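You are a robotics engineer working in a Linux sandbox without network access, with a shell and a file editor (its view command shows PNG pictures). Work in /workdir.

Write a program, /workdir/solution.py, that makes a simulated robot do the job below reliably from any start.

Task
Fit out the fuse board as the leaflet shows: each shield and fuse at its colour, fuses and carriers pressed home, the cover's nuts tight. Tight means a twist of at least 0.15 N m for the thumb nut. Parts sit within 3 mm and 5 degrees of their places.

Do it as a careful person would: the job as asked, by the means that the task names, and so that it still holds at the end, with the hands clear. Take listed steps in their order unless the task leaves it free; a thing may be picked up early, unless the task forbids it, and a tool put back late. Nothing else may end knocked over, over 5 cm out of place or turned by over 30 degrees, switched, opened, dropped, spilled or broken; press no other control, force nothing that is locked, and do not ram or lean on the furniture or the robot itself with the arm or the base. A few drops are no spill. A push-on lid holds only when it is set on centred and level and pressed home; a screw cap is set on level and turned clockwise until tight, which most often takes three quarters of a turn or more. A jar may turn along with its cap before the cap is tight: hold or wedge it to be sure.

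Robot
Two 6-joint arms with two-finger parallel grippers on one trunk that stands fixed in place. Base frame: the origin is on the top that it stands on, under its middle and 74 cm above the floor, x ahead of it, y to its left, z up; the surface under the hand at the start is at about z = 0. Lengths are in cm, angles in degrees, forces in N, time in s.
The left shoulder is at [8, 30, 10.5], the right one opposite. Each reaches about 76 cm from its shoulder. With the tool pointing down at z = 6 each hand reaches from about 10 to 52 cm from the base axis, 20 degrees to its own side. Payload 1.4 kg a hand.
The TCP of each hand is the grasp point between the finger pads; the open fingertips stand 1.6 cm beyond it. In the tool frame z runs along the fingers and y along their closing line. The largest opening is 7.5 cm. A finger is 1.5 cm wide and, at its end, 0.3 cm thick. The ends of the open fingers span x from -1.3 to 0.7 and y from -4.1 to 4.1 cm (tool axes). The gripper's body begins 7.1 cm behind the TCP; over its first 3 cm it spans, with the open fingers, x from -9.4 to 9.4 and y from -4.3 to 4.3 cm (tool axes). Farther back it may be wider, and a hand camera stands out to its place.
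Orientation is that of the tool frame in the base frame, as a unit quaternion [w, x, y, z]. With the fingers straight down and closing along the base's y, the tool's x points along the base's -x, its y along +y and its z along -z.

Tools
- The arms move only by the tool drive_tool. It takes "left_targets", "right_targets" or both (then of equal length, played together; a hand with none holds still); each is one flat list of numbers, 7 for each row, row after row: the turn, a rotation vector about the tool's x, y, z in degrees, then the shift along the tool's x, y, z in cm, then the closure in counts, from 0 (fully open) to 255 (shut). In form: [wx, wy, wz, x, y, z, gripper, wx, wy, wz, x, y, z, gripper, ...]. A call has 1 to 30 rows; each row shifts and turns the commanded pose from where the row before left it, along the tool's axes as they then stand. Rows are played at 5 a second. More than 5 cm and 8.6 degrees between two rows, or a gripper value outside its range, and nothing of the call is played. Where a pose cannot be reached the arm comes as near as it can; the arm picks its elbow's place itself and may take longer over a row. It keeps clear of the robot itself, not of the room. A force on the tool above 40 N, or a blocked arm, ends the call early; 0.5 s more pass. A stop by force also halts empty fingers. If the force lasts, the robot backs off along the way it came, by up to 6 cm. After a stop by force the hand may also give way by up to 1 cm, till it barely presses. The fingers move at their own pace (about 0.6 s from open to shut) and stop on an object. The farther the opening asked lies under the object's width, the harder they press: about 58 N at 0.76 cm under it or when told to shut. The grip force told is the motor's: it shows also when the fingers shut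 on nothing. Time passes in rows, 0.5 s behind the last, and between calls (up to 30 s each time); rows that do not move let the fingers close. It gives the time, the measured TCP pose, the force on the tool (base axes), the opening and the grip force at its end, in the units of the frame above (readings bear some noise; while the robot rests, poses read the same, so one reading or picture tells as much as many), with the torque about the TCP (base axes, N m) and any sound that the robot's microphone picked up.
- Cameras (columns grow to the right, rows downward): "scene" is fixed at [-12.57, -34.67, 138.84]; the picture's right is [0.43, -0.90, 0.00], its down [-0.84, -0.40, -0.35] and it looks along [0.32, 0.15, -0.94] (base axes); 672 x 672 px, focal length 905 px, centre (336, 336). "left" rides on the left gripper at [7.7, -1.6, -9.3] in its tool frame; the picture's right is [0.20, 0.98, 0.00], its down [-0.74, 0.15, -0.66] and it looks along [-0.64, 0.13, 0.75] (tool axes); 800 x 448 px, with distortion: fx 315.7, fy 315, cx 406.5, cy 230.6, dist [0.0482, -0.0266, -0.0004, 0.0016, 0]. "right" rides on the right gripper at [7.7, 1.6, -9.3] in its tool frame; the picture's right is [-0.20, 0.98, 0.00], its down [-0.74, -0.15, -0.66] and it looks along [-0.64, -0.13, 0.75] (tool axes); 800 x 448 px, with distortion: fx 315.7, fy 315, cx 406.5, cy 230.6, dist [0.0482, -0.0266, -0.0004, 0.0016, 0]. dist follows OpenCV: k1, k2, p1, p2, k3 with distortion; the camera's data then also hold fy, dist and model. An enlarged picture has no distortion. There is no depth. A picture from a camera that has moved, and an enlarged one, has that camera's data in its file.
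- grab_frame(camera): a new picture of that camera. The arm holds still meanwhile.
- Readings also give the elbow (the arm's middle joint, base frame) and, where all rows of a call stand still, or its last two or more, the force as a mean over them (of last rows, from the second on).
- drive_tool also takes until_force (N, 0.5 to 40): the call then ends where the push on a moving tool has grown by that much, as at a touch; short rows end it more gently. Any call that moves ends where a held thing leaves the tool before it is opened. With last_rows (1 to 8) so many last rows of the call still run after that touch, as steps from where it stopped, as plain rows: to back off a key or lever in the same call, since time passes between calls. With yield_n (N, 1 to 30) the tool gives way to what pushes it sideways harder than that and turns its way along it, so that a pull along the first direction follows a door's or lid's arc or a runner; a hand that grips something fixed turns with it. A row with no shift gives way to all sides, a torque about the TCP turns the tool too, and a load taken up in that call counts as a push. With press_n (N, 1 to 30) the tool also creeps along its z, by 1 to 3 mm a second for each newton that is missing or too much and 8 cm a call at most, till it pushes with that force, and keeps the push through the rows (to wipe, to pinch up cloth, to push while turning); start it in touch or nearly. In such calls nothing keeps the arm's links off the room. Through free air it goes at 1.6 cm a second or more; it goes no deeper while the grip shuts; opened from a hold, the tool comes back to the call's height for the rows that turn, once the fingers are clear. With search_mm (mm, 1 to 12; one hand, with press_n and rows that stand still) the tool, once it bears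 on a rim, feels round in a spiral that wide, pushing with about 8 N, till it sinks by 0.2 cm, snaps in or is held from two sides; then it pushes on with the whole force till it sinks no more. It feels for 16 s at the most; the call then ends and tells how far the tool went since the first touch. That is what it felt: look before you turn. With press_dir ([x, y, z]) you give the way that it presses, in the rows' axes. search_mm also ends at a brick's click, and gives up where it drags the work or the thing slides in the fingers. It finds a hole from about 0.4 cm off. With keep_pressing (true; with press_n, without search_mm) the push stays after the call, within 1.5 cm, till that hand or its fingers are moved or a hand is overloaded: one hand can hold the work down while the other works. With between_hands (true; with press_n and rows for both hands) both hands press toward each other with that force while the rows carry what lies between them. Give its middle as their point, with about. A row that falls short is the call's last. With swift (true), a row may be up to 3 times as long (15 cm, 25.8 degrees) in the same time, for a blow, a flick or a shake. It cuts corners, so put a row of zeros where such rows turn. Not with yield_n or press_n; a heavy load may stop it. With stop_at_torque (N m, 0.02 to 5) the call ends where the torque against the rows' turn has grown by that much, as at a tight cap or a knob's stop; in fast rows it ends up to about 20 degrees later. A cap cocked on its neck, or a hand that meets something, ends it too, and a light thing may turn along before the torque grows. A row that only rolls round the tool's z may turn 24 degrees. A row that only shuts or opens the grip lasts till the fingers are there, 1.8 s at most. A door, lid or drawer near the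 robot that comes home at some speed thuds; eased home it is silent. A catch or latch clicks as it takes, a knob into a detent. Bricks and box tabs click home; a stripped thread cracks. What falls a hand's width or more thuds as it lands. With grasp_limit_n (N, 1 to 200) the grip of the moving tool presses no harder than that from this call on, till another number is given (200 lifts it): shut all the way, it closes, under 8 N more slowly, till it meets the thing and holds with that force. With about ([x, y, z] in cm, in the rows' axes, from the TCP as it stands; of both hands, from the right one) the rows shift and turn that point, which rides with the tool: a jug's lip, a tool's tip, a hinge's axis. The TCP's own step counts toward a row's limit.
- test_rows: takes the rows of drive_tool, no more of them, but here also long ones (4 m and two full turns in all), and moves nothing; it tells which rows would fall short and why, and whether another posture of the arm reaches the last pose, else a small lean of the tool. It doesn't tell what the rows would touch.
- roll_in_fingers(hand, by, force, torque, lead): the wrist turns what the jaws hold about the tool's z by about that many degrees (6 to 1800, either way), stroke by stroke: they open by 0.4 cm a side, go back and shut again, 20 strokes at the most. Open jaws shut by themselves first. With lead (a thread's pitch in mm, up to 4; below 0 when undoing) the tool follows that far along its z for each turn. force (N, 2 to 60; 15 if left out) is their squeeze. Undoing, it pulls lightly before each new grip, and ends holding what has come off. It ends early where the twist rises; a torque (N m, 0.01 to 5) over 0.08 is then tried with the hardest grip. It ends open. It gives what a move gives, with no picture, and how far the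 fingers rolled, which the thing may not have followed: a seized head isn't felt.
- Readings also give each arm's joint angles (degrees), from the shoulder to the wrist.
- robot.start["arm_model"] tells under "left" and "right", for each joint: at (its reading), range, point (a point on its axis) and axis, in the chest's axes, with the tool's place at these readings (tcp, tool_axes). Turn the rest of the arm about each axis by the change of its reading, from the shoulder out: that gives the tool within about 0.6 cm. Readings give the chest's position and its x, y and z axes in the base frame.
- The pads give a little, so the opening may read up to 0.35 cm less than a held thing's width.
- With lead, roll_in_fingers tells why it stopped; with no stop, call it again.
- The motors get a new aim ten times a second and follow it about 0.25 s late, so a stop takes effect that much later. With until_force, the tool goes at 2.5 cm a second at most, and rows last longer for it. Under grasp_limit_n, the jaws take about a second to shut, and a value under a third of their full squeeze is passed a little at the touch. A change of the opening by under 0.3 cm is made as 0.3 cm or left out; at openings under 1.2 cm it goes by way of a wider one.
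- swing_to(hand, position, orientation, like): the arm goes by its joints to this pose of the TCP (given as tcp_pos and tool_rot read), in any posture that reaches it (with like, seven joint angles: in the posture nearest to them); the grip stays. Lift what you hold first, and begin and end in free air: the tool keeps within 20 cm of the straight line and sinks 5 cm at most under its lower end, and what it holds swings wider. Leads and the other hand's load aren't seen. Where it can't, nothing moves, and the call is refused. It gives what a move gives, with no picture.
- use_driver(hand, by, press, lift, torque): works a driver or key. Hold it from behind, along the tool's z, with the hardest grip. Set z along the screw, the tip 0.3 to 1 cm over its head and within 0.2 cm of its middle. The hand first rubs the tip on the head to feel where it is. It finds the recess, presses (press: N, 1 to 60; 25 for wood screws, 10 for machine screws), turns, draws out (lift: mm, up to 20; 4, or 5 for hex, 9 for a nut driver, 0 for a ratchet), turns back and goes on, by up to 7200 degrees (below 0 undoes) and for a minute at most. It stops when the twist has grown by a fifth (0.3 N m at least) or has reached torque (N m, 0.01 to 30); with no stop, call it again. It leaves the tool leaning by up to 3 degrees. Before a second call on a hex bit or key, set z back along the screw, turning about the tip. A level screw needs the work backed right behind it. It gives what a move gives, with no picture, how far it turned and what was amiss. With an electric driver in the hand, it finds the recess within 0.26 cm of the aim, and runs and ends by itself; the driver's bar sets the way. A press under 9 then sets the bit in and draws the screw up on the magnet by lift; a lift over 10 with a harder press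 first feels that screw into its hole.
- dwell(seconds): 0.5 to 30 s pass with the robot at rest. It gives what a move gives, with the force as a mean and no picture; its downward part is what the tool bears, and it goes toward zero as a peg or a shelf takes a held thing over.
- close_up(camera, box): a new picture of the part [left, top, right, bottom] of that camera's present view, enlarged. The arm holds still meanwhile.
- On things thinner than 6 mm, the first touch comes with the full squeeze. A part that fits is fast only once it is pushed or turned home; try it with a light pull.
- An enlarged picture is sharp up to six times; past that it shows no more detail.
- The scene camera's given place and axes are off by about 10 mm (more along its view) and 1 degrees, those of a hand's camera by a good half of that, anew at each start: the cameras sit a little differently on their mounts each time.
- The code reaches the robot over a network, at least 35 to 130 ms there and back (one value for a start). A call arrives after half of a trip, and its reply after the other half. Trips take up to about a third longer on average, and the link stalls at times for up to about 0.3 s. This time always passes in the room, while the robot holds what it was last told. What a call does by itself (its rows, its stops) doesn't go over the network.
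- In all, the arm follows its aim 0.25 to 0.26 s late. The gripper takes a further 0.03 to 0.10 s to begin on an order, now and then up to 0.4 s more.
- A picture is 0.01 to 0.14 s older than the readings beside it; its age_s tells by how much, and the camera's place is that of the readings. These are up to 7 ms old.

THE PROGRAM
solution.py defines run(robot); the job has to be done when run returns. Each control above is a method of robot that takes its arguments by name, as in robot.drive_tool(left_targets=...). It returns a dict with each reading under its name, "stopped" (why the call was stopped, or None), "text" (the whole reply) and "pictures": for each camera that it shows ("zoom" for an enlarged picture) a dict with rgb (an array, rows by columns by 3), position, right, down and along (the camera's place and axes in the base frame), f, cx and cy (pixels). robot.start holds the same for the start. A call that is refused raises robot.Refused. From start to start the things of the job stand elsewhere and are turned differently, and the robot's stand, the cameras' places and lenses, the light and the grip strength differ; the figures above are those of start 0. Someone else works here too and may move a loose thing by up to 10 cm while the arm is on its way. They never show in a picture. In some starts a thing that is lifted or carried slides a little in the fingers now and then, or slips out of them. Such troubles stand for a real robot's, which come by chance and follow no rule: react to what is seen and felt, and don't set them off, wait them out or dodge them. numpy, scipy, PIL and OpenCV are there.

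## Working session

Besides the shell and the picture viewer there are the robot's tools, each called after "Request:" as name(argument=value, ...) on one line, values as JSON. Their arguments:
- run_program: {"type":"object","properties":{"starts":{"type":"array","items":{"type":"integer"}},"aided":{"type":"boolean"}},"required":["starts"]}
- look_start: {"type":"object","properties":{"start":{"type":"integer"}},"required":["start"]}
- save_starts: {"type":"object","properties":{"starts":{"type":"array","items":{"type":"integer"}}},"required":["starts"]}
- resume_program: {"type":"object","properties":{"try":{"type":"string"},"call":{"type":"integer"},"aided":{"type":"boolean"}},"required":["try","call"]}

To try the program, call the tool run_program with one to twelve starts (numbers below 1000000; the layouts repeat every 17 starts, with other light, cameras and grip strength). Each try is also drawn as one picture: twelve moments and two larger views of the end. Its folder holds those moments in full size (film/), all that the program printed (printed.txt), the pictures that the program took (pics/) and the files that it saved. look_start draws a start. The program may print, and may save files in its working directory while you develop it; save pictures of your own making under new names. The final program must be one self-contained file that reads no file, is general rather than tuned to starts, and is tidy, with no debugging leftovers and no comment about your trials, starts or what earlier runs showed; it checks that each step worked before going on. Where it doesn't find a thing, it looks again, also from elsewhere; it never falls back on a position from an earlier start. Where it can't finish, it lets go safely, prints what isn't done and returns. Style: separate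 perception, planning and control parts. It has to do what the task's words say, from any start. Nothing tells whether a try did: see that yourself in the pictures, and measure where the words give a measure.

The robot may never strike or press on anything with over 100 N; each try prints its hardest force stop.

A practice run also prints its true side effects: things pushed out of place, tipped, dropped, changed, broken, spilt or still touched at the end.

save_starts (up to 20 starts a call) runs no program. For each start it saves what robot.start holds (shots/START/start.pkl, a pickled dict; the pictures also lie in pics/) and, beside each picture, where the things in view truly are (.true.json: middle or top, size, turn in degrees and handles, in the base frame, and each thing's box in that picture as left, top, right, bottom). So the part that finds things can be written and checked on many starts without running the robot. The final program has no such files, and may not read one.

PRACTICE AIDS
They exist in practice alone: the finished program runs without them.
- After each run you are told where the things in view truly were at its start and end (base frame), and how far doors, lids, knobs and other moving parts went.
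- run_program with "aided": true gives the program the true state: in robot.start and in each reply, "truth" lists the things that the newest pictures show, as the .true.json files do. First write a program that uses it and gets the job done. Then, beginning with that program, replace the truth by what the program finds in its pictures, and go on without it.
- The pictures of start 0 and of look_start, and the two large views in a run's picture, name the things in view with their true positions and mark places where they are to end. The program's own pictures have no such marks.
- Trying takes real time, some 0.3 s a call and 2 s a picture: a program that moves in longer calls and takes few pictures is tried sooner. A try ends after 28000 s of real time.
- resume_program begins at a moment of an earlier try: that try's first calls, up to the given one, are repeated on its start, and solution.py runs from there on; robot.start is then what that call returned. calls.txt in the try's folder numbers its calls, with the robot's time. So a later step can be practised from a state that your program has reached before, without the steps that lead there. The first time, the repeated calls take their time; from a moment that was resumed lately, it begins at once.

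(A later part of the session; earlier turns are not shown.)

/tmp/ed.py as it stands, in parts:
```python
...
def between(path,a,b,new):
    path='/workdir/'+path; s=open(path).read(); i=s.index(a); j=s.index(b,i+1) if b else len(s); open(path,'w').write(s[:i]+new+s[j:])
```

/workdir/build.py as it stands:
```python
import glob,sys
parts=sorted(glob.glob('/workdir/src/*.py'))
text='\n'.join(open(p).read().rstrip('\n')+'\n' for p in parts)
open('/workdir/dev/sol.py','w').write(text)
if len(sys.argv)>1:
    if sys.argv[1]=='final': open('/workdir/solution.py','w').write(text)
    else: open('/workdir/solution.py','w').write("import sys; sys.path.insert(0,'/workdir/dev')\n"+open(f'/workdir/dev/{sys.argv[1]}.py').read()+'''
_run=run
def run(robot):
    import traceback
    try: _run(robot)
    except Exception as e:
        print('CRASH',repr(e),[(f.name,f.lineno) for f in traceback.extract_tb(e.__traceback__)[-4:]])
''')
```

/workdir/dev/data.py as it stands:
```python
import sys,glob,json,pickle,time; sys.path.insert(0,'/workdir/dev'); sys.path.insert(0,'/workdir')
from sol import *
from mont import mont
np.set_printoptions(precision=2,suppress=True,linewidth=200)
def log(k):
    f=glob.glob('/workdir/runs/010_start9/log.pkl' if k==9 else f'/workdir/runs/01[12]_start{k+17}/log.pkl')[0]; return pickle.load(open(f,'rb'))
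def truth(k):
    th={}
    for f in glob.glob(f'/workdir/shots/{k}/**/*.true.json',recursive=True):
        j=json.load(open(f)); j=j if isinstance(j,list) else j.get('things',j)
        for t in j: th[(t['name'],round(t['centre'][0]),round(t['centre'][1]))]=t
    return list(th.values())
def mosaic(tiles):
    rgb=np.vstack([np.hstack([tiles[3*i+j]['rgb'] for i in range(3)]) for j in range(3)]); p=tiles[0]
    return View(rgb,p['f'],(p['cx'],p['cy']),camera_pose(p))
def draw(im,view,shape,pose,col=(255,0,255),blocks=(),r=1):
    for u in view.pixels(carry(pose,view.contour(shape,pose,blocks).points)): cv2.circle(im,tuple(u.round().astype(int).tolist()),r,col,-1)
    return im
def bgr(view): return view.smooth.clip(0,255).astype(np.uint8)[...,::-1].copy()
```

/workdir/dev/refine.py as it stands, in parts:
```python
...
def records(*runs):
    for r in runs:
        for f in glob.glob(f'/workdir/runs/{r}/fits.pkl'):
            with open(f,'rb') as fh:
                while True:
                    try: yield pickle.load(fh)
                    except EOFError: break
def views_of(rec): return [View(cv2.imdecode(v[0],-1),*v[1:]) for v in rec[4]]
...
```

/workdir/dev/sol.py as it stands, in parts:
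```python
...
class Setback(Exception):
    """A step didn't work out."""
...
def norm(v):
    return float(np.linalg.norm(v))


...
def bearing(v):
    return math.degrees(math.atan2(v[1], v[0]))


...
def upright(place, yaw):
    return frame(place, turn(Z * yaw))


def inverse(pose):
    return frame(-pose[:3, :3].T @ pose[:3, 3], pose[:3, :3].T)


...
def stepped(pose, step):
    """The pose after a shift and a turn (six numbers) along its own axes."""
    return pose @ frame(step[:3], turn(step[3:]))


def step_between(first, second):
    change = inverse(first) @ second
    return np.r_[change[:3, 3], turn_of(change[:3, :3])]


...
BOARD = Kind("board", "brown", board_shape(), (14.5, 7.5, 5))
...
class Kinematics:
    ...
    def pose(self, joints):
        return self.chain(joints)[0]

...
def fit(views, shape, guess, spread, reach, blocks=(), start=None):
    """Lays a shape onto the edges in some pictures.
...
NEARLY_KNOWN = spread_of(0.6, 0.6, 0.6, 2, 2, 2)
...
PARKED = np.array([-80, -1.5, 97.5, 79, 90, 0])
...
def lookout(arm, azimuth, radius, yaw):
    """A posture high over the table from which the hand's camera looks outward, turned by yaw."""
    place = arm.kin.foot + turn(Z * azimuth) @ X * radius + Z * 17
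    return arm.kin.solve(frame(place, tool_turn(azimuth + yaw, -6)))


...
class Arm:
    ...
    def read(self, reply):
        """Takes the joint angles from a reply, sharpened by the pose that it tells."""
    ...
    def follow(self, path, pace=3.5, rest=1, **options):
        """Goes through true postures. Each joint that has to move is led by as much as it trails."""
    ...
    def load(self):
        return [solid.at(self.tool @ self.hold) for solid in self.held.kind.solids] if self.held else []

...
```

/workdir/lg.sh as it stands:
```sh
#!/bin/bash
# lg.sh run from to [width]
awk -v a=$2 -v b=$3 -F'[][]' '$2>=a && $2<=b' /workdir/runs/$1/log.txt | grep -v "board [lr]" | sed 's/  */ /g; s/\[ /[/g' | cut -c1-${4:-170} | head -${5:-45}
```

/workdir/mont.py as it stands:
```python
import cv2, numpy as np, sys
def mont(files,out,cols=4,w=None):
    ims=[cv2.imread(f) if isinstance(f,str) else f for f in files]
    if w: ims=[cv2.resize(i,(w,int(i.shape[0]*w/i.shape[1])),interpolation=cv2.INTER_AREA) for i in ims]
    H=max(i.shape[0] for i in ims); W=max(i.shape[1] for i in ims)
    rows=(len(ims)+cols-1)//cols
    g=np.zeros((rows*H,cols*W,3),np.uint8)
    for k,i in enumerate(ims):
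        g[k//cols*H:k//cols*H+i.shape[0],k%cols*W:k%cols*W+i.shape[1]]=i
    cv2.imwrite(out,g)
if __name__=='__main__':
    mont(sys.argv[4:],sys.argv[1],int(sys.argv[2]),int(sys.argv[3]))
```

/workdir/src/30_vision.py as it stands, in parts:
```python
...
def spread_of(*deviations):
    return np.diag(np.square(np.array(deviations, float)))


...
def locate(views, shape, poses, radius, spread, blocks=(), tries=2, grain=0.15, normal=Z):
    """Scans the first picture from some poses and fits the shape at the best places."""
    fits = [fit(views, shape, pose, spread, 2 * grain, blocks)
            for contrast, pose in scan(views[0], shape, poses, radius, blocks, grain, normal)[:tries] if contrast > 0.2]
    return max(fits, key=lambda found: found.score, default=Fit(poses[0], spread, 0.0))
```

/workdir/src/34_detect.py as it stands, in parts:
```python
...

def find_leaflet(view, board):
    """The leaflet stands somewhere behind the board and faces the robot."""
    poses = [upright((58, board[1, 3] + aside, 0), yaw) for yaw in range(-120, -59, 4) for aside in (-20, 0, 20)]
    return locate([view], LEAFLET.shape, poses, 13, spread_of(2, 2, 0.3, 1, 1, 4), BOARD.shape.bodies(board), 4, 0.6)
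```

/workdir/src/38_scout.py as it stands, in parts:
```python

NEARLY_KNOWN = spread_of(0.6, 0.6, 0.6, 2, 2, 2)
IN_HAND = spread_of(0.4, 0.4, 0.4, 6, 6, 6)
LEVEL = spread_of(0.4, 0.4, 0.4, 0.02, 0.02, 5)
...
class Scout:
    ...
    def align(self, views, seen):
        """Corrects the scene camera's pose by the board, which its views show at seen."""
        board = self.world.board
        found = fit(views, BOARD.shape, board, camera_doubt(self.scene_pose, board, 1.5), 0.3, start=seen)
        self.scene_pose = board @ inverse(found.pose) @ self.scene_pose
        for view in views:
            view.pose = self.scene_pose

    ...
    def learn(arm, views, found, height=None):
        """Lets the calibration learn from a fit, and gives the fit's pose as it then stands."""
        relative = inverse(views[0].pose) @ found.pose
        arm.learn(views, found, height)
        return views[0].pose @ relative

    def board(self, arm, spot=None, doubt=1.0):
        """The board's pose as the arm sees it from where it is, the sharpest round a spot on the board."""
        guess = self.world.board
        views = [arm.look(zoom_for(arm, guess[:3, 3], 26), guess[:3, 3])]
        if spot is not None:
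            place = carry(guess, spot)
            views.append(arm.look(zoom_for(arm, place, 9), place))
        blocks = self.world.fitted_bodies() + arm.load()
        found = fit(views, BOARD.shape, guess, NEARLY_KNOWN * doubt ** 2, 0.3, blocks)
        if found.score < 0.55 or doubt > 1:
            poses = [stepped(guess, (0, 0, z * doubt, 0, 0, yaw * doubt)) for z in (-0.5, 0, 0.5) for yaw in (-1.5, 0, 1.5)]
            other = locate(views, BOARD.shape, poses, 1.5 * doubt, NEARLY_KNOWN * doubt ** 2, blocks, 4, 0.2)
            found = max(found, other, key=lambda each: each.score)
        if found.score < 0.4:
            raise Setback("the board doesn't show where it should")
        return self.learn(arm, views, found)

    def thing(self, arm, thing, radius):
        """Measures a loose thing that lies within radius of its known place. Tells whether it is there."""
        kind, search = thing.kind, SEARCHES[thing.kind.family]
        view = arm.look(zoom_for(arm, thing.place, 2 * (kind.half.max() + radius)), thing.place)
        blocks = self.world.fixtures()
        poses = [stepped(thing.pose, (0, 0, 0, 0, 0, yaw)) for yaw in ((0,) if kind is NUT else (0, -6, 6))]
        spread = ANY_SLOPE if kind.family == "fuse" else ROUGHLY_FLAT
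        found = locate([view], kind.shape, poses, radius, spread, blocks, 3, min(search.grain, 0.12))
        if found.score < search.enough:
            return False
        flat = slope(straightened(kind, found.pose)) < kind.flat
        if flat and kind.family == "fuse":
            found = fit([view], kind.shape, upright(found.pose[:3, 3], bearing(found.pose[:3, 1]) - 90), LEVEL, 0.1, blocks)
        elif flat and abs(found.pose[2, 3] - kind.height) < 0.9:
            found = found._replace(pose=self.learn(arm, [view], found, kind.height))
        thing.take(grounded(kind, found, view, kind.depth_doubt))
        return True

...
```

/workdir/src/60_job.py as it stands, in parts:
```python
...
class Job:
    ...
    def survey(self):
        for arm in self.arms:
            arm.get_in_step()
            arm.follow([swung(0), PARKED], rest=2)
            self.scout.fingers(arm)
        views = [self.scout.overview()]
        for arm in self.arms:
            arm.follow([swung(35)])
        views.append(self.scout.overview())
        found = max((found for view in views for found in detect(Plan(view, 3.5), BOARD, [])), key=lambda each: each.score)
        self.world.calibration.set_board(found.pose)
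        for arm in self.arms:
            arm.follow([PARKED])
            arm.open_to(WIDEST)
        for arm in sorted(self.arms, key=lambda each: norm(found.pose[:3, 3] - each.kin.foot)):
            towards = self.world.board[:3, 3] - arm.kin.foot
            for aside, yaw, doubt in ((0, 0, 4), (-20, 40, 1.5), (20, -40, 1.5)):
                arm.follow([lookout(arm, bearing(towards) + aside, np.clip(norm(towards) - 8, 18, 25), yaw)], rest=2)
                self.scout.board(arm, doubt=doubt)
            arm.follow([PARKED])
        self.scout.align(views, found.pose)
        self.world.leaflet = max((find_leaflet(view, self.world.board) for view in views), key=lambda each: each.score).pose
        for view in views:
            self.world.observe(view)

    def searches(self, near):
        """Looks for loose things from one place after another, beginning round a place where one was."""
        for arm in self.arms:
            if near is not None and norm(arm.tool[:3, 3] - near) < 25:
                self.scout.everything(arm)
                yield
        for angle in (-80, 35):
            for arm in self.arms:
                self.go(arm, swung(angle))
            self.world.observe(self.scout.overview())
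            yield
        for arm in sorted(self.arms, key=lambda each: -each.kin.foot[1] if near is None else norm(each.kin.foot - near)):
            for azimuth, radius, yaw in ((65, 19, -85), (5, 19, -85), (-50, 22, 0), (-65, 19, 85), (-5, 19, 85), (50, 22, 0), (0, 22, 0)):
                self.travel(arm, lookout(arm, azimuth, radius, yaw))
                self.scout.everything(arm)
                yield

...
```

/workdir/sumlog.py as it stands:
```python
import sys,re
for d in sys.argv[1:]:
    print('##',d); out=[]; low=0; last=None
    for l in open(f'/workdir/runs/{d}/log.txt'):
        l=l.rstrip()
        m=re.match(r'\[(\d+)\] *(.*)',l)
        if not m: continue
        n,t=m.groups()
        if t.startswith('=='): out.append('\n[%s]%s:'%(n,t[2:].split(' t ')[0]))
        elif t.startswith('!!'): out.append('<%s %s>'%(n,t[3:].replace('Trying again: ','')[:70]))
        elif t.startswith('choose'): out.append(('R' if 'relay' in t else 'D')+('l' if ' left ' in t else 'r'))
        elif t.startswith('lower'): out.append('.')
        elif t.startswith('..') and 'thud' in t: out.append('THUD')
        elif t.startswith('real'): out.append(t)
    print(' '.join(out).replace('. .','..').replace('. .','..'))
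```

Request:
run_program(starts=[56,44,48,51], aided=true)

```text
start 56: the program ran to its end; ended at 436 s after 335 calls; force stops 0; side effects: fuse link is still touched; picture: runs/040_start56/film.png
truly, at the start (base frame, cm): white fuse shield middle [41.7, 1.1, 0.5], turned -74.0 degrees; blue fuse shield middle [44.9, -11.3, 0.5], turned -84.0 degrees; red fuse shield middle [40.5, 7.7, 0.5], turned -161.0 degrees; green fuse shield middle [36.5, -6.8, 0.5], turned 15.0 degrees; fuse cover middle [36.8, -59.2, 2.6], turned -117.0 degrees; white cartridge fuse middle [26.2, 1.7, 1.3], turned -75.0 degrees; blue cartridge fuse middle [37.4, -12.3, 0.5], turned 134.0 degrees; red cartridge fuse middle [9.5, -10.0, 0.6], turned 16.0 degrees; green cartridge fuse middle [26.0, -6.8, 2.1], turned -90.0 degrees; fuse carrier middle [19.5, -49.5, 1.6], turned -14.0 degrees; fuse carrier middle [12.9, -45.8, 1.6], turned -53.0 degrees; fuse carrier middle [13.1, -61.3, 1.6], turned 148.0 degrees; fuse carrier middle [33.0, -75.3, 1.6], turned -174.0 degrees; thumb nut middle [23.8, 14.2, 0.7], turned -111.0 degrees; thumb nut middle [16.2, 8.0, 0.7], turned -128.0 degrees; fuse board leaflet middle [57.1, -36.5, 13.3], turned -89.0 degrees
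truly, at the end (base frame, cm): white fuse shield middle [32.4, -25.0, 4.7], turned -90.0 degrees; blue fuse shield middle [32.6, -28.4, 4.7], turned 90.0 degrees; red fuse shield middle [32.5, -31.6, 4.7], turned 90.0 degrees; green fuse shield middle [32.5, -35.1, 4.7], turned -90.0 degrees; fuse cover middle [36.8, -59.2, 2.6], turned -117.0 degrees; white cartridge fuse middle [26.6, 2.1, 15.2], turned -82.0 degrees; blue cartridge fuse middle [37.4, -12.3, 0.5], turned 134.0 degrees; red cartridge fuse middle [9.5, -10.0, 0.6], turned 16.0 degrees; green cartridge fuse middle [26.5, -6.6, 2.1], turned -91.0 degrees; fuse carrier middle [19.5, -49.5, 1.6], turned -14.0 degrees; fuse carrier middle [13.1, -61.3, 1.6], turned 148.0 degrees; fuse carrier middle [33.0, -75.3, 1.6], turned -174.0 degrees; thumb nut middle [23.8, 14.2, 0.7], turned -111.0 degrees; thumb nut middle [16.2, 8.0, 0.7], turned -128.0 degrees; fuse rest middle [26.6, -4.8, 1.2], turned -91.0 degrees
12 setbacks; [335] !! Not done: white fuse, blue fuse, red fuse, green fuse, white carrier, blue carrier, red carrier, green carrier, cover, left nut, right nut

start 44: the program ran to its end; ended at 48 s after 45 calls; force stops 0; side effects: none; picture: runs/040_start44/film.png
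truly, at the start (base frame, cm): white fuse shield middle [30.7, 3.3, 0.5], turned -81.0 degrees; blue fuse shield middle [43.4, -22.1, 0.5], turned -31.0 degrees; red fuse shield middle [41.9, 5.6, 0.5], turned -60.0 degrees; green fuse shield middle [46.3, -2.6, 0.5], turned 69.0 degrees; fuse cover middle [41.1, -59.8, 2.6], turned -63.0 degrees; white cartridge fuse middle [39.2, -9.7, 0.3], turned 71.0 degrees; blue cartridge fuse middle [36.3, -13.2, 0.5], turned -71.0 degrees; red cartridge fuse middle [23.6, -3.8, 1.9], turned -106.0 degrees; green cartridge fuse middle [32.2, -2.8, 0.8], turned -64.0 degrees; fuse carrier middle [12.4, -47.1, 1.6], turned 81.0 degrees; fuse carrier middle [9.7, -57.3, 1.6], turned 103.0 degrees; fuse carrier middle [25.9, -64.9, 1.6], turned -33.0 degrees; fuse carrier middle [26.6, -78.1, 1.6], turned -124.0 degrees; thumb nut middle [30.8, 8.2, 0.7], turned -121.0 degrees; fuse board leaflet middle [62.9, -40.1, 13.3], turned -83.0 degrees; fuse rest middle [22.2, -9.0, 1.2], turned -106.0 degrees
truly, at the end (base frame, cm): white fuse shield middle [30.7, 3.3, 0.5], turned -81.0 degrees; blue fuse shield middle [43.4, -22.1, 0.5], turned -31.0 degrees; red fuse shield middle [41.9, 5.6, 0.5], turned -60.0 degrees; green fuse shield middle [46.3, -2.6, 0.5], turned 69.0 degrees; fuse cover middle [41.1, -59.8, 2.6], turned -63.0 degrees; white cartridge fuse middle [39.2, -9.7, 0.3], turned 71.0 degrees; blue cartridge fuse middle [36.3, -13.2, 0.5], turned -71.0 degrees; red cartridge fuse middle [23.6, -3.8, 1.9], turned -106.0 degrees; green cartridge fuse middle [32.2, -2.8, 0.8], turned -64.0 degrees; fuse carrier middle [9.7, -57.3, 1.6], turned 103.0 degrees; fuse carrier middle [25.9, -64.9, 1.6], turned -33.0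 degrees; fuse carrier middle [26.6, -78.1, 1.6], turned -124.0 degrees; thumb nut middle [22.2, 13.0, 0.7], turned 5.0 degrees; thumb nut middle [30.8, 8.2, 0.7], turned -121.0 degrees; large burner cap middle [21.5, 83.0, 0.6], turned -90.0 degrees; small flame ring middle [30.5, 82.5, 0.6], turned -90.0 degrees
0 setbacks; [45] !! Not done: white shield, blue shield, red shield, green shield, white fuse, blue fuse, red fuse, green fuse, white carrier, blue carrier, red carrier, green carrier, cover, left nut, right nut

start 48: the program ran to its end; ended at 982 s after 698 calls; force stops 0; side effects: none; picture: runs/040_start48/film.png
truly, at the start (base frame, cm): white fuse shield middle [46.3, 39.1, 0.5], turned -109.0 degrees; blue fuse shield middle [31.6, 36.7, 0.5], turned -91.0 degrees; red fuse shield middle [44.8, 50.9, 0.5], turned -143.0 degrees; green fuse shield middle [36.6, 48.1, 0.5], turned -74.0 degrees; fuse cover middle [40.2, -10.0, 2.6], turned 96.0 degrees; white cartridge fuse middle [34.8, 48.6, 1.3], turned 3.0 degrees; blue cartridge fuse middle [21.9, 28.2, 0.5], turned 79.0 degrees; red cartridge fuse middle [44.4, 40.0, 1.6], turned 22.0 degrees; green cartridge fuse middle [22.6, 48.3, 1.5], turned -65.0 degrees; fuse carrier middle [19.5, 9.7, 1.6], turned -38.0 degrees; fuse carrier middle [9.4, -2.7, 1.6], turned -165.0 degrees; fuse carrier middle [19.7, -11.1, 1.6], turned -78.0 degrees; fuse carrier middle [21.0, -23.3, 1.6], turned 39.0 degrees; thumb nut middle [17.1, 56.0, 0.7], turned -157.0 degrees; fuse rest middle [26.1, 49.1, 1.2], turned -76.0 degrees; fuse board leaflet middle [59.7, 7.6, 13.3], turned -96.0 degrees
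truly, at the end (base frame, cm): white fuse shield middle [32.5, 25.0, 4.7], turned 90.0 degrees; blue fuse shield middle [32.5, 21.8, 4.7], turned -90.0 degrees; red fuse shield middle [32.6, 18.3, 4.7], turned 90.0 degrees; green fuse shield middle [32.6, 15.0, 4.7], turned 90.0 degrees; fuse cover middle [40.2, -10.0, 2.6], turned 96.0 degrees; white cartridge fuse middle [35.3, 51.2, 1.2], turned 0.0 degrees; blue cartridge fuse middle [21.9, 28.2, 0.5], turned 79.0 degrees; red cartridge fuse middle [8.8, 55.0, 0.6], turned 158.0 degrees; green cartridge fuse middle [10.4, 53.3, 0.8], turned 158.0 degrees; fuse carrier middle [19.5, 9.7, 1.6], turned -38.0 degrees; fuse carrier middle [9.4, -2.7, 1.6], turned -165.0 degrees; fuse carrier middle [19.7, -11.1, 1.6], turned -78.0 degrees; fuse carrier middle [21.0, -23.3, 1.6], turned 39.0 degrees; thumb nut middle [17.1, 56.0, 0.7], turned -157.0 degrees; fuse rest middle [25.3, 49.6, 1.2], turned -77.0 degrees
16 setbacks; [698] !! Not done: white fuse, blue fuse, red fuse, green fuse, white carrier, blue carrier, red carrier, green carrier, cover, left nut, right nut

start 51: the program ran to its end; ended at 1789 s after 1639 calls; force stops 0; side effects: none; picture: runs/040_start51/film.png
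truly, at the start (base frame, cm): white fuse shield middle [58.0, 8.9, 0.5], turned -147.0 degrees; blue fuse shield middle [41.4, 16.0, 0.5], turned 178.0 degrees; red fuse shield middle [39.6, 28.8, 0.5], turned -10.0 degrees; green fuse shield middle [46.2, 7.9, 0.5], turned -134.0 degrees; fuse cover middle [37.6, -43.1, 2.6], turned -67.0 degrees; white cartridge fuse middle [36.3, 10.3, 0.3], turned -61.0 degrees; blue cartridge fuse middle [23.4, 13.6, 0.5], turned 46.0 degrees; red cartridge fuse middle [13.7, 6.6, 1.9], turned -72.0 degrees; green cartridge fuse middle [15.9, -0.3, 2.1], turned -72.0 degrees; fuse carrier middle [16.3, -21.5, 1.6], turned -162.0 degrees; fuse carrier middle [22.5, -35.8, 1.6], turned -54.0 degrees; fuse carrier middle [21.8, -42.5, 1.6], turned 97.0 degrees; fuse carrier middle [20.1, -49.6, 1.6], turned -111.0 degrees; thumb nut middle [18.5, 25.1, 0.7], turned 136.0 degrees; thumb nut middle [11.6, 23.8, 0.7], turned -113.0 degrees; fuse board leaflet middle [61.1, -21.4, 13.3], turned -80.0 degrees
truly, at the end (base frame, cm): white fuse shield middle [32.5, -5.0, 4.7], turned -90.0 degrees; blue fuse shield middle [32.6, -8.4, 4.7], turned -90.0 degrees; red fuse shield middle [32.4, -11.7, 4.7], turned 90.0 degrees; green fuse shield middle [32.6, -15.1, 4.7], turned -90.0 degrees; fuse cover middle [37.6, -43.1, 2.6], turned -67.0 degrees; white cartridge fuse middle [31.7, -2.5, 4.5], turned 84.0 degrees; blue cartridge fuse middle [23.4, 13.6, 0.5], turned 46.0 degrees; red cartridge fuse middle [13.7, 6.6, 1.9], turned -72.0 degrees; green cartridge fuse middle [15.9, -0.3, 2.1], turned -72.0 degrees; fuse carrier middle [16.3, -21.5, 1.6], turned -162.0 degrees; fuse carrier middle [22.5, -35.8, 1.6], turned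 -54.0 degrees; fuse carrier middle [21.8, -42.5, 1.6], turned 97.0 degrees; fuse carrier middle [20.1, -49.6, 1.6], turned -111.0 degrees; thumb nut middle [18.5, 25.1, 0.7], turned 136.0 degrees; thumb nut middle [11.6, 23.8, 0.7], turned -113.0 degrees
17 setbacks; [1639] !! Not done: white fuse, blue fuse, red fuse, green fuse, white carrier, blue carrier, red carrier, green carrier, cover, left nut, right nut
```

```bash
cd /workdir; python3 sumlog.py 040_start56 040_start44 040_start48 040_start51 | cut -c1-900; cat runs/040_start44/log.txt | cut -c1-200 | head -12
```

```text
## 040_start56

[56] white shield: Dr ... 
[140] blue shield: Dr . 
[193] red shield: Dr . 
[237] green shield: Dr . 
[286] white fuse: Rr <303 the fingers didn't get hold of the white fuse> Rr Rl <321 there is no place to lay the white fuse> <323 there is no place to lay the white fuse> <325 there is no place to lay the white fuse> <327 there is no place to lay the white fuse> <329 there is no place to lay the white fuse> <330 there is no place to lay the white fuse> <331 there is no place to lay the white fuse> <332 there is no place to lay the white fuse> <333 there is no place to lay the white fuse> <334 there is no place to lay the white fuse> <335 there is no place to lay the white fuse> <335 Stopped: the white fuse couldn't be fitted> <335 Not parked: there is no place to lay the white fuse> <335 Not done: white fuse, blue fuse, red fuse, green fuse, white carrier, > real 341
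## 040_start44
<44 Stopped: the board doesn't show where it should> <45 Not done: white shield, blue shield, red shield, green shield, white f> real 36
## 040_start48

[56] white shield: Rl Rl . Dl . 
[134] blue shield: Dl .. 
[208] red shield: Dl . 
[254] green shield: Dl Rl Rl <278 the fingers didn't get hold of the white fuse> Dl Rl <287 the white fuse isn't where it was> Dl Rl Rl <308 the fingers didn't get hold of the white fuse> Dl Rl Rl <332 the fingers didn't get hold of the white fuse> Dl ... 
[412] white fuse: Rl Rl <450 the white fuse has gone> Rl Rl <471 the fingers didn't get hold of the white fuse> Rl Rl <480 the white fuse isn't where it was> Rl Rl Rl <523 the white fuse isn't where it was> Dl <532 the white fuse isn't where it was> Dl <541 the white fuse isn't where it was> Rl <551 the white fuse isn't where it was> Rl <590 the white fuse isn't where it was> Rl Rl Rl <643 the fingers didn't get hold of the white fuse> Rl <649 the white fuse isn't where it was> Dl <658 the white fuse isn't where it was> Rl <697 the white fuse isn't where it was> <697 Stopped: the white fuse couldn't be fitted> <698 Not done: white fuse, blue fuse, red fuse, green fuse, white carrier, > real 875
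## 040_start51

[56] white shield: Dl <71 the fingers didn't get hold of the white shield> Rl . Dr . 
[157] blue shield: Dl ................... <398 the blue shield won't go on> ................... <625 the blue shield won't go on> . Dr . 
[700] red shield: Dl ................... <939 the red shield won't go on> <945 the left arm can't reach along a line> . Dr . 
[1018] green shield: Dr . 
[1069] white fuse: Dl .. <1250 the left arm can't reach along a line> Rr <1258 no hand can take the white fuse> Rl <1269 the white fuse isn't where it was> Rr <1282 the white fuse isn't where it was> <1332 no hand can take the white fuse> Rr <1375 the white fuse isn't where it was> Rl <1428 the white fuse isn't where it was> <1473 no hand can take the white fuse> <1514 no hand can take the white fuse> <1555 no hand can take the white fuse> <1596 no hand can take the white fuse> <1637 no hand can take the white fuse> <1637 Stopped: the white fuse couldn't be fitted> <1639 Not done: white fuse, blue fuse, red fuse, green fuse, white carrier, > real 1437
[44]    board r 0.37 [ 31.86 -30.91  -1.86] slope 0.9 yaw -90.3 off [ 1.42 -0.1  -1.86 -0.71  0.57 -0.42] B [ 31.96 -29.48 -89.83]
[44] !! Stopped: the board doesn't show where it should
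[45] !! Not done: white shield, blue shield, red shield, green shield, white fuse, blue fuse, red fuse, green fuse, white carrier, blue carrier, red carrier, green carrier, cover, left nut, right nut
[45] real 36
```

```bash
cd /workdir; ./lg.sh 040_start51 157 235 170 22; grep "board l" runs/040_start51/log.txt | awk -F'[][]' '$2>=157 && $2<=260' | sed 's/  */ /g' | cut -c1-150 | head -6; ls runs/040_start44/dbg; D=runs/040_start51/dbg; python3 mont.py v/a.png 2 700 runs/040_start44/dbg/*board.jpg $(ls $D/* | awk -F'[/_]' '$5>=175 && $5<=200' | tail -4)
```

```text
[157] seated r 0.96 [32.64 -5.98 4.6 ] slope 1.2 yaw 87.1 
[157] >> seated white shield [-0.01 -0.03 -0.06 -1.03 -0.68 -0.48] [([32.5, -4.9, 4.7], -90.0, 0, [4.2, 5.2])]
[157] checkpoint whiteshield
[157] == blue shield t 0
[157] choose blue shield [42.31 14.79 0.5 ] left cost 1.4 open 6.9 skew 0 lean 15 direct
[162] observe 0.2s 
[163] thing l 0.96 [42.32 14.43 0.43] slope 0.4 yaw -3.8 
[165] thing l 0.97 [42.39 14.36 0.46] slope 0.4 yaw -3.7 
[167] thing l 0.96 [42.33 14.28 0.37] slope 0.3 yaw -3.8 
[171] shut z 2.13 F [-0.08 0.2 -0.23] w 5.18
[173] held l 0.97 [41.96 14.34 2.05] slope 1.3 yaw -3.2 grip [-0.08 0.02 1.7 1.17 -15.48 0.43] w 5.18
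[180] held l 0.97 [32.46 -9.34 8.5 ] slope 1.0 yaw -93.2 grip [-0.02 0.03 1.64 0.51 -15.65 -0.08] w 5.18
[186] held l 0.97 [32.32 -9.11 8.65] slope 0.3 yaw -92.5 grip [-0.02 0.03 1.64 0.54 -15.64 -0.08] w 5.18
[192] held l 0.97 [32.39 -9.32 8.74] slope 0.2 yaw -92.1 grip [-0.02 0.03 1.65 0.61 -15.61 -0.04] w 5.18
[197] held l 0.97 [32.36 -9.19 8.58] slope 0.3 yaw -92.5 grip [-0.02 0.03 1.64 0.52 -15.64 -0.07] w 5.18
[207] lower 2.83 z 9.15 F [2.4 -3. 2.5] w 5.18
[212] held l 0.97 [32.55 -9.18 8.43] slope 1.4 yaw -92.1 grip [-0.02 0.03 1.64 0.51 -15.59 -0.08] w 5.18
[218] held l 0.97 [32.57 -9.09 8.5 ] slope 0.3 yaw -92.1 grip [-0.02 0.03 1.64 0.52 -15.61 -0.07] w 5.18
[228] lower 2.90 z 9.18 F [2. -2.8 4.4] w 5.18
[235] lower 2.86 z 9.14 F [2.3 -1.4 2.5] w 5.18
[179] board l 0.62 [ 32.32 -10.72 0.21] slope 0.2 yaw -92.1 off [-0.09 -0.05 0.15 -0.11 -0.14 0.12] B [ 32.33 -10.9 -92.24]
[185] board l 0.63 [ 32.34 -10.98 0.1 ] slope 0.2 yaw -92.1 off [ 0.04 0.01 0.06 -0.12 0.17 0.13] B [ 32.36 -10.95 -92.26]
[191] board l 0.61 [ 32.28 -10.78 0.08] slope 0.2 yaw -92.2 off [-0.09 -0.04 0.06 -0.08 -0.13 0.01] B [ 32.34 -10.9 -92.24]
[196] board l 0.62 [ 32.28 -10.66 0.1 ] slope 0.1 yaw -92.2 off [-0.16 -0.05 0.09 -0.01 -0.13 0.02] B [ 32.33 -10.88 -92.22]
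[211] board l 0.57 [ 32.31 -10.69 0.05] slope 0.3 yaw -92.3 off [-0.11 -0.01 0.06 -0.2 0.06 -0.07] B [ 32.32 -10.87 -92.24]
[217] board l 0.60 [ 32.31 -10.75 0.06] slope 0.2 yaw -92.2 off [-0.09 -0.02 0.04 -0.01 -0.22 0.04] B [ 32.32 -10.86 -92.22]
0044_01_board.jpg
```

View /workdir/v/a.png

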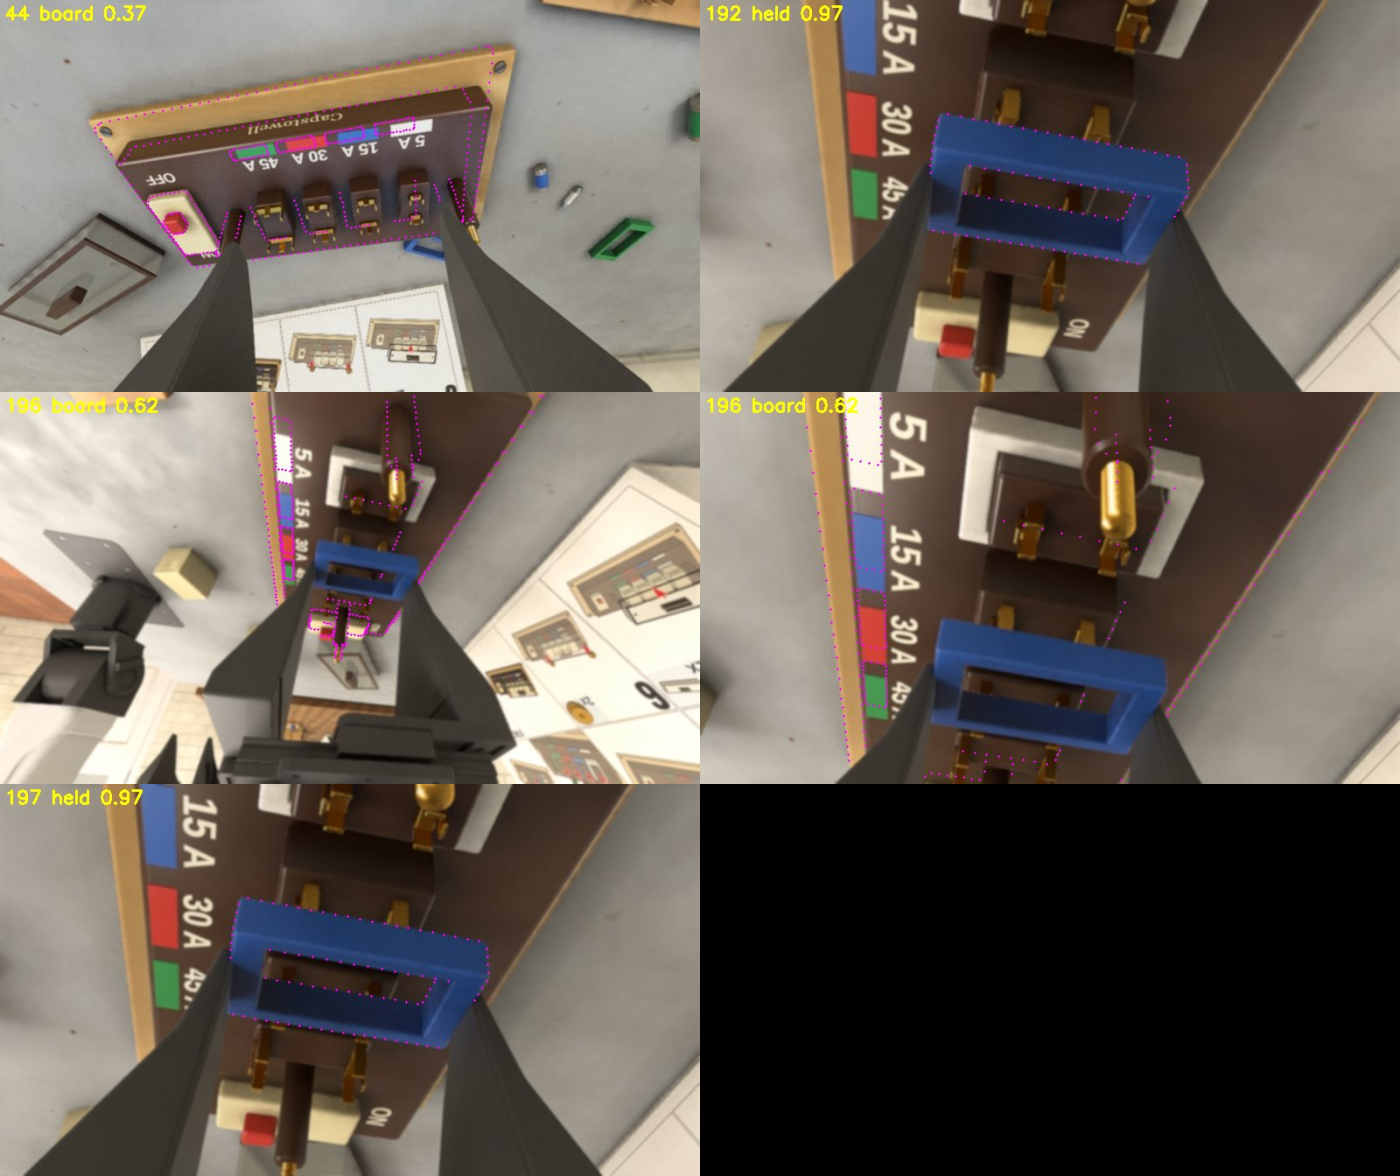

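```bash
cd /workdir/dev; cat > t_b3.py <<'E'
from refine import *
import time,sys
out=[]
for run in ('040_start44','040_start51','040_start56','040_start48','038_start38','038_start43','038_start42'):
    recs=[r for r in records(run) if r[0]=='board']
    sc=np.array([r[5].score for r in recs]); print(run,len(recs),np.percentile(sc,[0,5,25,50,75]).round(2))
    keep=[r for k,r in enumerate(recs) if k<6 or k%9==0 or r[5].score<.7 and k%3==0]
    out+=[(run,r) for r in keep]
print(len(out)); pickle.dump([(n,r) for n,r in out],open('/tmp/boards.pkl','wb'))
def best(a):
    run,r=a; v=views_of(r); p=r[5].pose
    fs=[fit(v,BOARD.shape,stepped(p,(x,0,z,0,0,0)),NEARLY_KNOWN*4,.5,r[6]) for x in (-2,-1,0,1,2) for z in ((0,) if r[1]>60 else (-2,0,2,4))]
    f=max(fs,key=lambda f:f.score); f=fit(v,BOARD.shape,f.pose,NEARLY_KNOWN,.3,r[6]); return f
from multiprocessing import Pool
B=Pool(2).map(best,out); pickle.dump(B,open('/tmp/boards_best.pkl','wb'))
for (run,r),f in zip(out,B):
    d=step_between(r[5].pose,f.pose)
    if norm(d[:3])>.25 or f.score<.7: print(run[-2:],r[1],r[2][0],'%.2f -> %.2f'%(r[5].score,f.score),d.round(1))
E
time python3 t_b3.py 2>&1 | awk 'NR<=9 || NR%2==0' | head -40
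```

```text
040_start44 1 [0.37 0.37 0.37 0.37 0.37]
040_start51 75 [0.51 0.58 0.61 0.63 0.71]
040_start56 21 [0.63 0.68 0.73 0.84 0.88]
040_start48 23 [0.46 0.63 0.79 0.89 0.92]
038_start38 71 [0.44 0.65 0.81 0.88 0.91]
038_start43 104 [0.55 0.7  0.81 0.83 0.88]
038_start42 119 [0.52 0.77 0.79 0.81 0.82]
97
44 44 r 0.37 -> 0.48 [-0.9 -0.2  0.4 -1.   0.5 -1.2]
51 51 l 0.51 -> 0.83 [-0.4  0.2 -0.1  0.4  2.7  2.8]
51 196 l 0.62 -> 0.86 [ 0.8  0.   0.   0.  -0.2  0. ]
51 272 l 0.64 -> 0.86 [ 0.8  0.   0.   0.  -0.1  0. ]
51 429 l 0.58 -> 0.84 [ 0.8  0.   0.   0.1 -0.3  0.1]
51 527 l 0.60 -> 0.85 [ 0.8  0.   0.  -0.  -0.2  0. ]
51 760 l 0.68 -> 0.92 [ 0.8  0.  -0.   0.  -0.1  0. ]
51 893 l 0.68 -> 0.89 [ 0.8  0.  -0.   0.1 -0.2  0. ]
51 1145 l 0.59 -> 0.82 [ 0.7  0.   0.1  0.1 -0.4  0.1]
51 1184 l 0.64 -> 0.87 [ 0.7  0.   0.  -0.1 -0.1  0. ]
51 1226 l 0.61 -> 0.83 [ 0.7  0.   0.1  0.  -0.6  0.1]
56 53 l 0.86 -> 0.76 [ 0.2  0.2 -0.1  0.1  0.  -0. ]
48 157 l 0.64 -> 0.88 [ 0.4  0.   0.  -0.1  0.  -0. ]
38 51 l 0.52 -> 0.88 [ 0.1 -0.2  0.2 -0.5 -1.7 -1.6]
43 44 l 0.57 -> 0.88 [ 0.1  0.1 -0.4 -0.8 -0.1 -0. ]
43 1442 l 0.61 -> 0.65 [-0.  -0.   0.1  0.7  0.1  0.5]
real	0m16.470s
user	0m28.887s
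sys	0m0.949s
```

```bash
cd /workdir; python3 - <<'E'
import sys
sys.path.insert(0,'/workdir/dev'); from ed import *
s=open('src/30_vision.py').read()
s+='''

def climb(views, shape, found, nudges, spread, blocks, good):
    """Fits anew from beside a fit, for as long as that does better and the score isn't good."""
    while found.score < good:
        fits = [fit(views, shape, stepped(found.pose, nudge), spread, 0.5, blocks) for nudge in nudges]
        best = max(fits, key=lambda each: each.score)
        if best.score < found.score + 0.02:
            break
        found = best
    return found
'''
open('src/30_vision.py','w').write(s)
between('src/38_scout.py','        found = fit(views, BOARD.shape, guess, NEARLY_KNOWN * doubt','    def thing(self','''        found = find_board(views, guess, doubt, blocks)
        if found.score < 0.5:
            raise Setback("the board doesn't show where it should")
        return self.learn(arm, views, found)

''')
s=open('src/34_detect.py').read()
s=s.replace('def find_leaflet(','''def find_board(views, guess, doubt, blocks):
    """The board's fit in views from a hand, where the guess is about doubt cm off."""
    spread = spread_of(0.8, 0.8, 0.8, 2.5, 2.5, 2.5) * doubt ** 2
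    found = fit(views, BOARD.shape, guess, spread, 0.3, blocks)
    if found.score < 0.55 or doubt > 1:
        poses = [stepped(guess, (0, 0, z * doubt, 0, 0, yaw * doubt)) for z in (-1, -0.5, 0, 0.5, 1) for yaw in (-1.5, 0, 1.5)]
        found = max(found, locate(views, BOARD.shape, poses, 1.5 * doubt, spread, blocks, 5, 0.25), key=lambda each: each.score)
    nudges = [sign * np.array(nudge) for sign in (-1, 1) for nudge in
              ((0.7, 0, 0, 0, 0, 0), (1.5, 0, 0, 0, 0, 0), (0, 0.6, 0, 0, 0, 0), (0, 0, 1.2, 0, 0, 0), (0, 0, 0, 0, 3, 0), (0, 0, 0, 0, 0, 3))]
    return climb(views, BOARD.shape, found, nudges, spread, blocks, 0.82)


def find_leaflet(''')
open('src/34_detect.py','w').write(s)
sub('src/38_scout.py','NEARLY_KNOWN = spread_of(0.6, 0.6, 0.6, 2, 2, 2)\n','')
E
python3 build.py e_full; python3 lint.py; cd dev; cat > t_b4.py <<'E'
from refine import *
import time
out=pickle.load(open('/tmp/boards.pkl','rb')); B=pickle.load(open('/tmp/boards_best.pkl','rb'))
def one(k):
    (run,r),b=out[k],B[k]; v=views_of(r); rng=np.random.default_rng(k); res=[]
    first=r[1]<60; doubt=(4 if r[1] in(44,51) else 1.5) if first else 1
    if k==0: b=find_board(v,b.pose,4,r[6]); print('44:',b.score,b.pose[:3,3])
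    for t in range(4 if doubt==4 else 2):
        eye=v[0].pose; e=np.r_[rng.normal(size=3)*.35*doubt,rng.normal(size=3)*.7*doubt]
        g=stepped(eye,e)@inverse(eye)@b.pose; t0=time.time(); f=find_board(v,g,doubt,r[6]); res.append((norm(step_between(b.pose,f.pose)[:3]),f.score,b.score,time.time()-t0,norm(step_between(b.pose,g)[:3]),doubt))
    return res
from multiprocessing import Pool
R=Pool(2).map(one,range(len(out)))
for (run,r),res in zip(out,R):
    for x in res:
        if x[0]>.25: print(run[-2:],r[1],np.round(x,2))
print(np.mean([x[3] for res in R for x in res]),sum(map(len,R)))
E
time python3 t_b4.py 2>&1 | head -30
```

```text
56 53 [0.26 0.85 0.76 0.18 1.15 1.5 ]
56 53 [0.33 0.83 0.76 0.2  2.13 1.5 ]
38 51 [0.62 0.53 0.88 1.48 6.55 4.  ]
43 51 [1.25 0.43 0.9  1.46 6.88 4.  ]
0.6611075520515441 220
real	1m19.396s
user	2m27.987s
sys	0m0.896s
```

```bash
cd /workdir; python3 - <<'E'
import sys
sys.path.insert(0,'/workdir/dev'); from ed import *
sub('src/34_detect.py','poses, 1.5 * doubt, spread, blocks, 5, 0.25)','poses, 2 * doubt, spread, blocks, 5, 0.25)')
between('src/60_job.py','''            towards = self.world.board[:3, 3] - arm.kin.foot
''','        self.scout.align(views','''            self.calibrate(arm)
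''')
sub('src/60_job.py','''    def searches(self, near):''','''    def calibrate(self, arm):
        """Looks at the board from three sides, and from more where it doesn't show well, to learn the arm's errors."""
        towards, seen = self.world.board[:3, 3] - arm.kin.foot, 0
        for aside, yaw in ((0, 0), (-20, 40), (20, -40), (-10, 20), (10, -20), (-25, 60), (25, -60)):
            if seen < 3:
                arm.follow([lookout(arm, bearing(towards) + aside, np.clip(norm(towards) - 8, 18, 25), yaw)], rest=2)
                try:
                    self.scout.board(arm, doubt=1.5 if seen else 4, enough=0.7)
                    seen += 1
                except Setback as setback:
                    print("Looking again:", setback)
        arm.follow([PARKED])
        if not seen:
            raise Setback("the %s hand doesn't see the board" % arm.side)

    def searches(self, near):''')
sub('src/38_scout.py','def board(self, arm, spot=None, doubt=1.0):','def board(self, arm, spot=None, doubt=1.0, enough=0.5):')
sub('src/38_scout.py','''        if found.score < 0.5:
            raise Setback("the board''','''        if found.score < enough:
            raise Setback("the board''')
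E
python3 build.py e_full; python3 lint.py; cd dev; python3 - <<'E'
from refine import *
out=pickle.load(open('/tmp/boards.pkl','rb')); B=pickle.load(open('/tmp/boards_best.pkl','rb'))
print(sorted((round(float(b.score),2),n[-2:],r[1]) for (n,r),b in zip(out,B))[:14])
r=out[0][1]; v=views_of(r); g=stepped(r[5].pose,np.zeros(6)); g=upright((31.96,-29.48,0),-89.83)
f=find_board(v,g,4,r[6]); print(f.score,f.pose[:3,3])
E
cd ..; ./lg.sh 040_start48 254 335 170 40
```

```text
[(0.48, '44', 44), (0.65, '43', 1442), (0.67, '43', 1189), (0.71, '56', 105), (0.74, '38', 46), (0.76, '56', 53), (0.77, '43', 657), (0.78, '43', 48), (0.79, '56', 55), (0.81, '51', 46), (0.81, '51', 1045), (0.82, '38', 74), (0.82, '51', 1145), (0.83, '38', 493)]
0.9353982300884957 [ 31.16 -30.16  -0.9 ]
[254] seated l 0.94 [33.52 18.13 4.66] slope 0.4 yaw -91.0 
[254] >> seated red shield [0. 0.05 -0.02 -0.15 -0.05 -0.51] [([32.6, 18.3, 4.7], 90.0, 0, [4.2, 5.2])]
[254] checkpoint redshield
[254] == green shield t 0
[254] choose green shield [37.77 47.56 0.5 ] left cost 0.1 open 6.9 skew 0 lean 0 direct
[259] observe 0.9s white fuse [36.1, 47.5, 1.7] 0.66
[260] thing l 0.79 [37.84 47.65 0.47] slope 0.9 yaw 105.9 
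[260] choose white fuse [36.15 47.5 1.7 ] left cost 0.0 open 3.9 skew 0 lean 0 relay
[263] observe 0.1s white fuse [36.3, 48.5, 0.3] 0.89
[264] thing l 0.92 [36.01 48.41 0.93] slope 2.9 yaw 1.2 
[264] choose white fuse [36.26 48.5 0.32] left cost 5.8 open 3.2 skew 10 lean 10 relay
[267] observe 0.3s 
[268] thing l 0.94 [36.13 48.37 0.85] slope 0.0 yaw 2.1 
[270] thing l 0.95 [36.09 48.35 1.02] slope 0.4 yaw 1.7 
[272] thing l 0.93 [36.17 48.38 0.96] slope 0.0 yaw 1.9 
[276] shut z 3.02 F [-0.26 -0.08 5.57] w 0.82
[278] !! Trying again: the fingers didn't get hold of the white fuse
[279] choose green shield [37.7 47.75 0.5 ] left cost 0.1 open 6.9 skew 0 lean 0 direct
[282] observe 1.0s 
[283] thing l 0.85 [37.85 47.94 0.44] slope 1.0 yaw 105.8 
[283] choose white fuse [36.17 48.38 0.96] left cost 5.1 open 3.9 skew 0 lean 0 relay
[286] observe 0.2s 
[287] thing l 0.54 [36. 48.19 1.27] slope 8.8 yaw -5.7 
[287] !! Trying again: the white fuse isn't where it was
[288] choose green shield [37.72 48.09 0.5 ] left cost 0.1 open 6.9 skew 0 lean 0 direct
[291] observe 0.9s white fuse [36.4, 47.5, 0.9] 0.63
[292] thing l 0.85 [37.82 47.94 0.43] slope 1.1 yaw 105.8 
[292] choose white fuse [36.36 47.49 0.92] left cost 6.3 open 3.9 skew 0 lean 0 relay
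[295] observe 0.2s 
[296] thing l 0.70 [36.73 47.98 -0.58] slope 2.6 yaw 3.3 
[296] choose white fuse [36.74 47.97 -0.6 ] left cost 8.7 open 3.9 skew 0 lean 0 relay
[299] observe 0.2s white fuse [36.2, 47.7, 0.6] 0.64
[300] thing l 0.62 [35.96 48.22 1.3 ] slope 30.1 yaw 12.6 
[302] thing l 0.69 [36.4 48.14 0.56] slope 30.4 yaw 14.5 
[306] shut z 2.56 F [-1.44 -0.53 0.22] w 0.0
[308] !! Trying again: the fingers didn't get hold of the white fuse
[309] choose green shield [37.69 48.08 0.5 ] left cost 0.1 open 6.9 skew 0 lean 0 direct
[313] observe 1.1s green shield [37.6, 49.7, 0.5] 0.90; white fuse [36.2, 49.3, 1.4] 0.79
[314] thing l 0.89 [37.63 49.74 0.48] slope 0.9 yaw 95.7 
[314] choose white fuse [36.23 49.27 1.36] left cost 1.8 open 3.9 skew 0 lean 5 relay
```

```bash
cd /workdir; ./lg.sh 040_start56 286 323 170 30;  D=runs/040_start56/dbg; python3 mont.py v/a.png 3 520 $(ls $D/* | awk -F'[/_]' '$5>=293 && $5<=323' | grep -v observe | tail -9)
```

```text
[286] seated r 0.93 [32.93 -34.82 4.68] slope 0.5 yaw -90.0 
[286] >> seated green shield [-0. 0.02 -0.02 -0.09 -0.21 -0.16] [([32.5, -35.1, 4.7], -90.0, 0, [4.2, 5.2])]
[286] checkpoint greenshield
[286] == white fuse t 0
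[286] choose white fuse [26.67 2.15 0.32] right cost 13.5 open 3.9 skew 0 lean 0 relay
[292] observe 0.2s 
[293] thing r 0.94 [26.65 1.99 1.21] slope 4.6 yaw 107.8 
[295] thing r 0.95 [26.69 1.95 1.26] slope 3.7 yaw 108.7 
[297] thing r 0.93 [26.7 1.97 1.29] slope 3.7 yaw 109.0 
[301] shut z 2.84 F [-0.97 -0.35 2.41] w 2.58
[303] !! Trying again: the fingers didn't get hold of the white fuse
[304] choose white fuse [26.69 2.08 1.11] right cost 7.3 open 4.6 skew -20 lean 0 relay
[307] observe 0.2s white fuse [27.4, 2.4, 0.3] 0.85
[308] thing r 0.93 [27.24 1.79 1.62] slope 6.7 yaw 110.7 
[308] choose white fuse [27.21 1.71 1.79] left cost 5.2 open 2.5 skew -10 lean 10 relay
[313] observe 0.2s 
[314] thing l 0.87 [26.63 1.59 1.82] slope 5.7 yaw 108.3 
[316] thing l 0.89 [26.53 1.53 1.7 ] slope 4.8 yaw 108.1 
[319] shut z 3.08 F [-0.85 0.68 -0.05] w 0.48
[321] held l 0.73 [27.04 1.68 3.91] slope 44.3 yaw 98.1 grip [0. 1.79 0.25 42.2 -41.88 82.56] w 0.48
[321] !! Trying again: there is no place to lay the white fuse
[322] held l 0.81 [27.31 1.77 3.65] slope 44.7 yaw 98.1 grip [-0. 1.78 0.25 42.63 -42.17 82.51] w 0.48
[323] !! Trying again: there is no place to lay the white fuse
```

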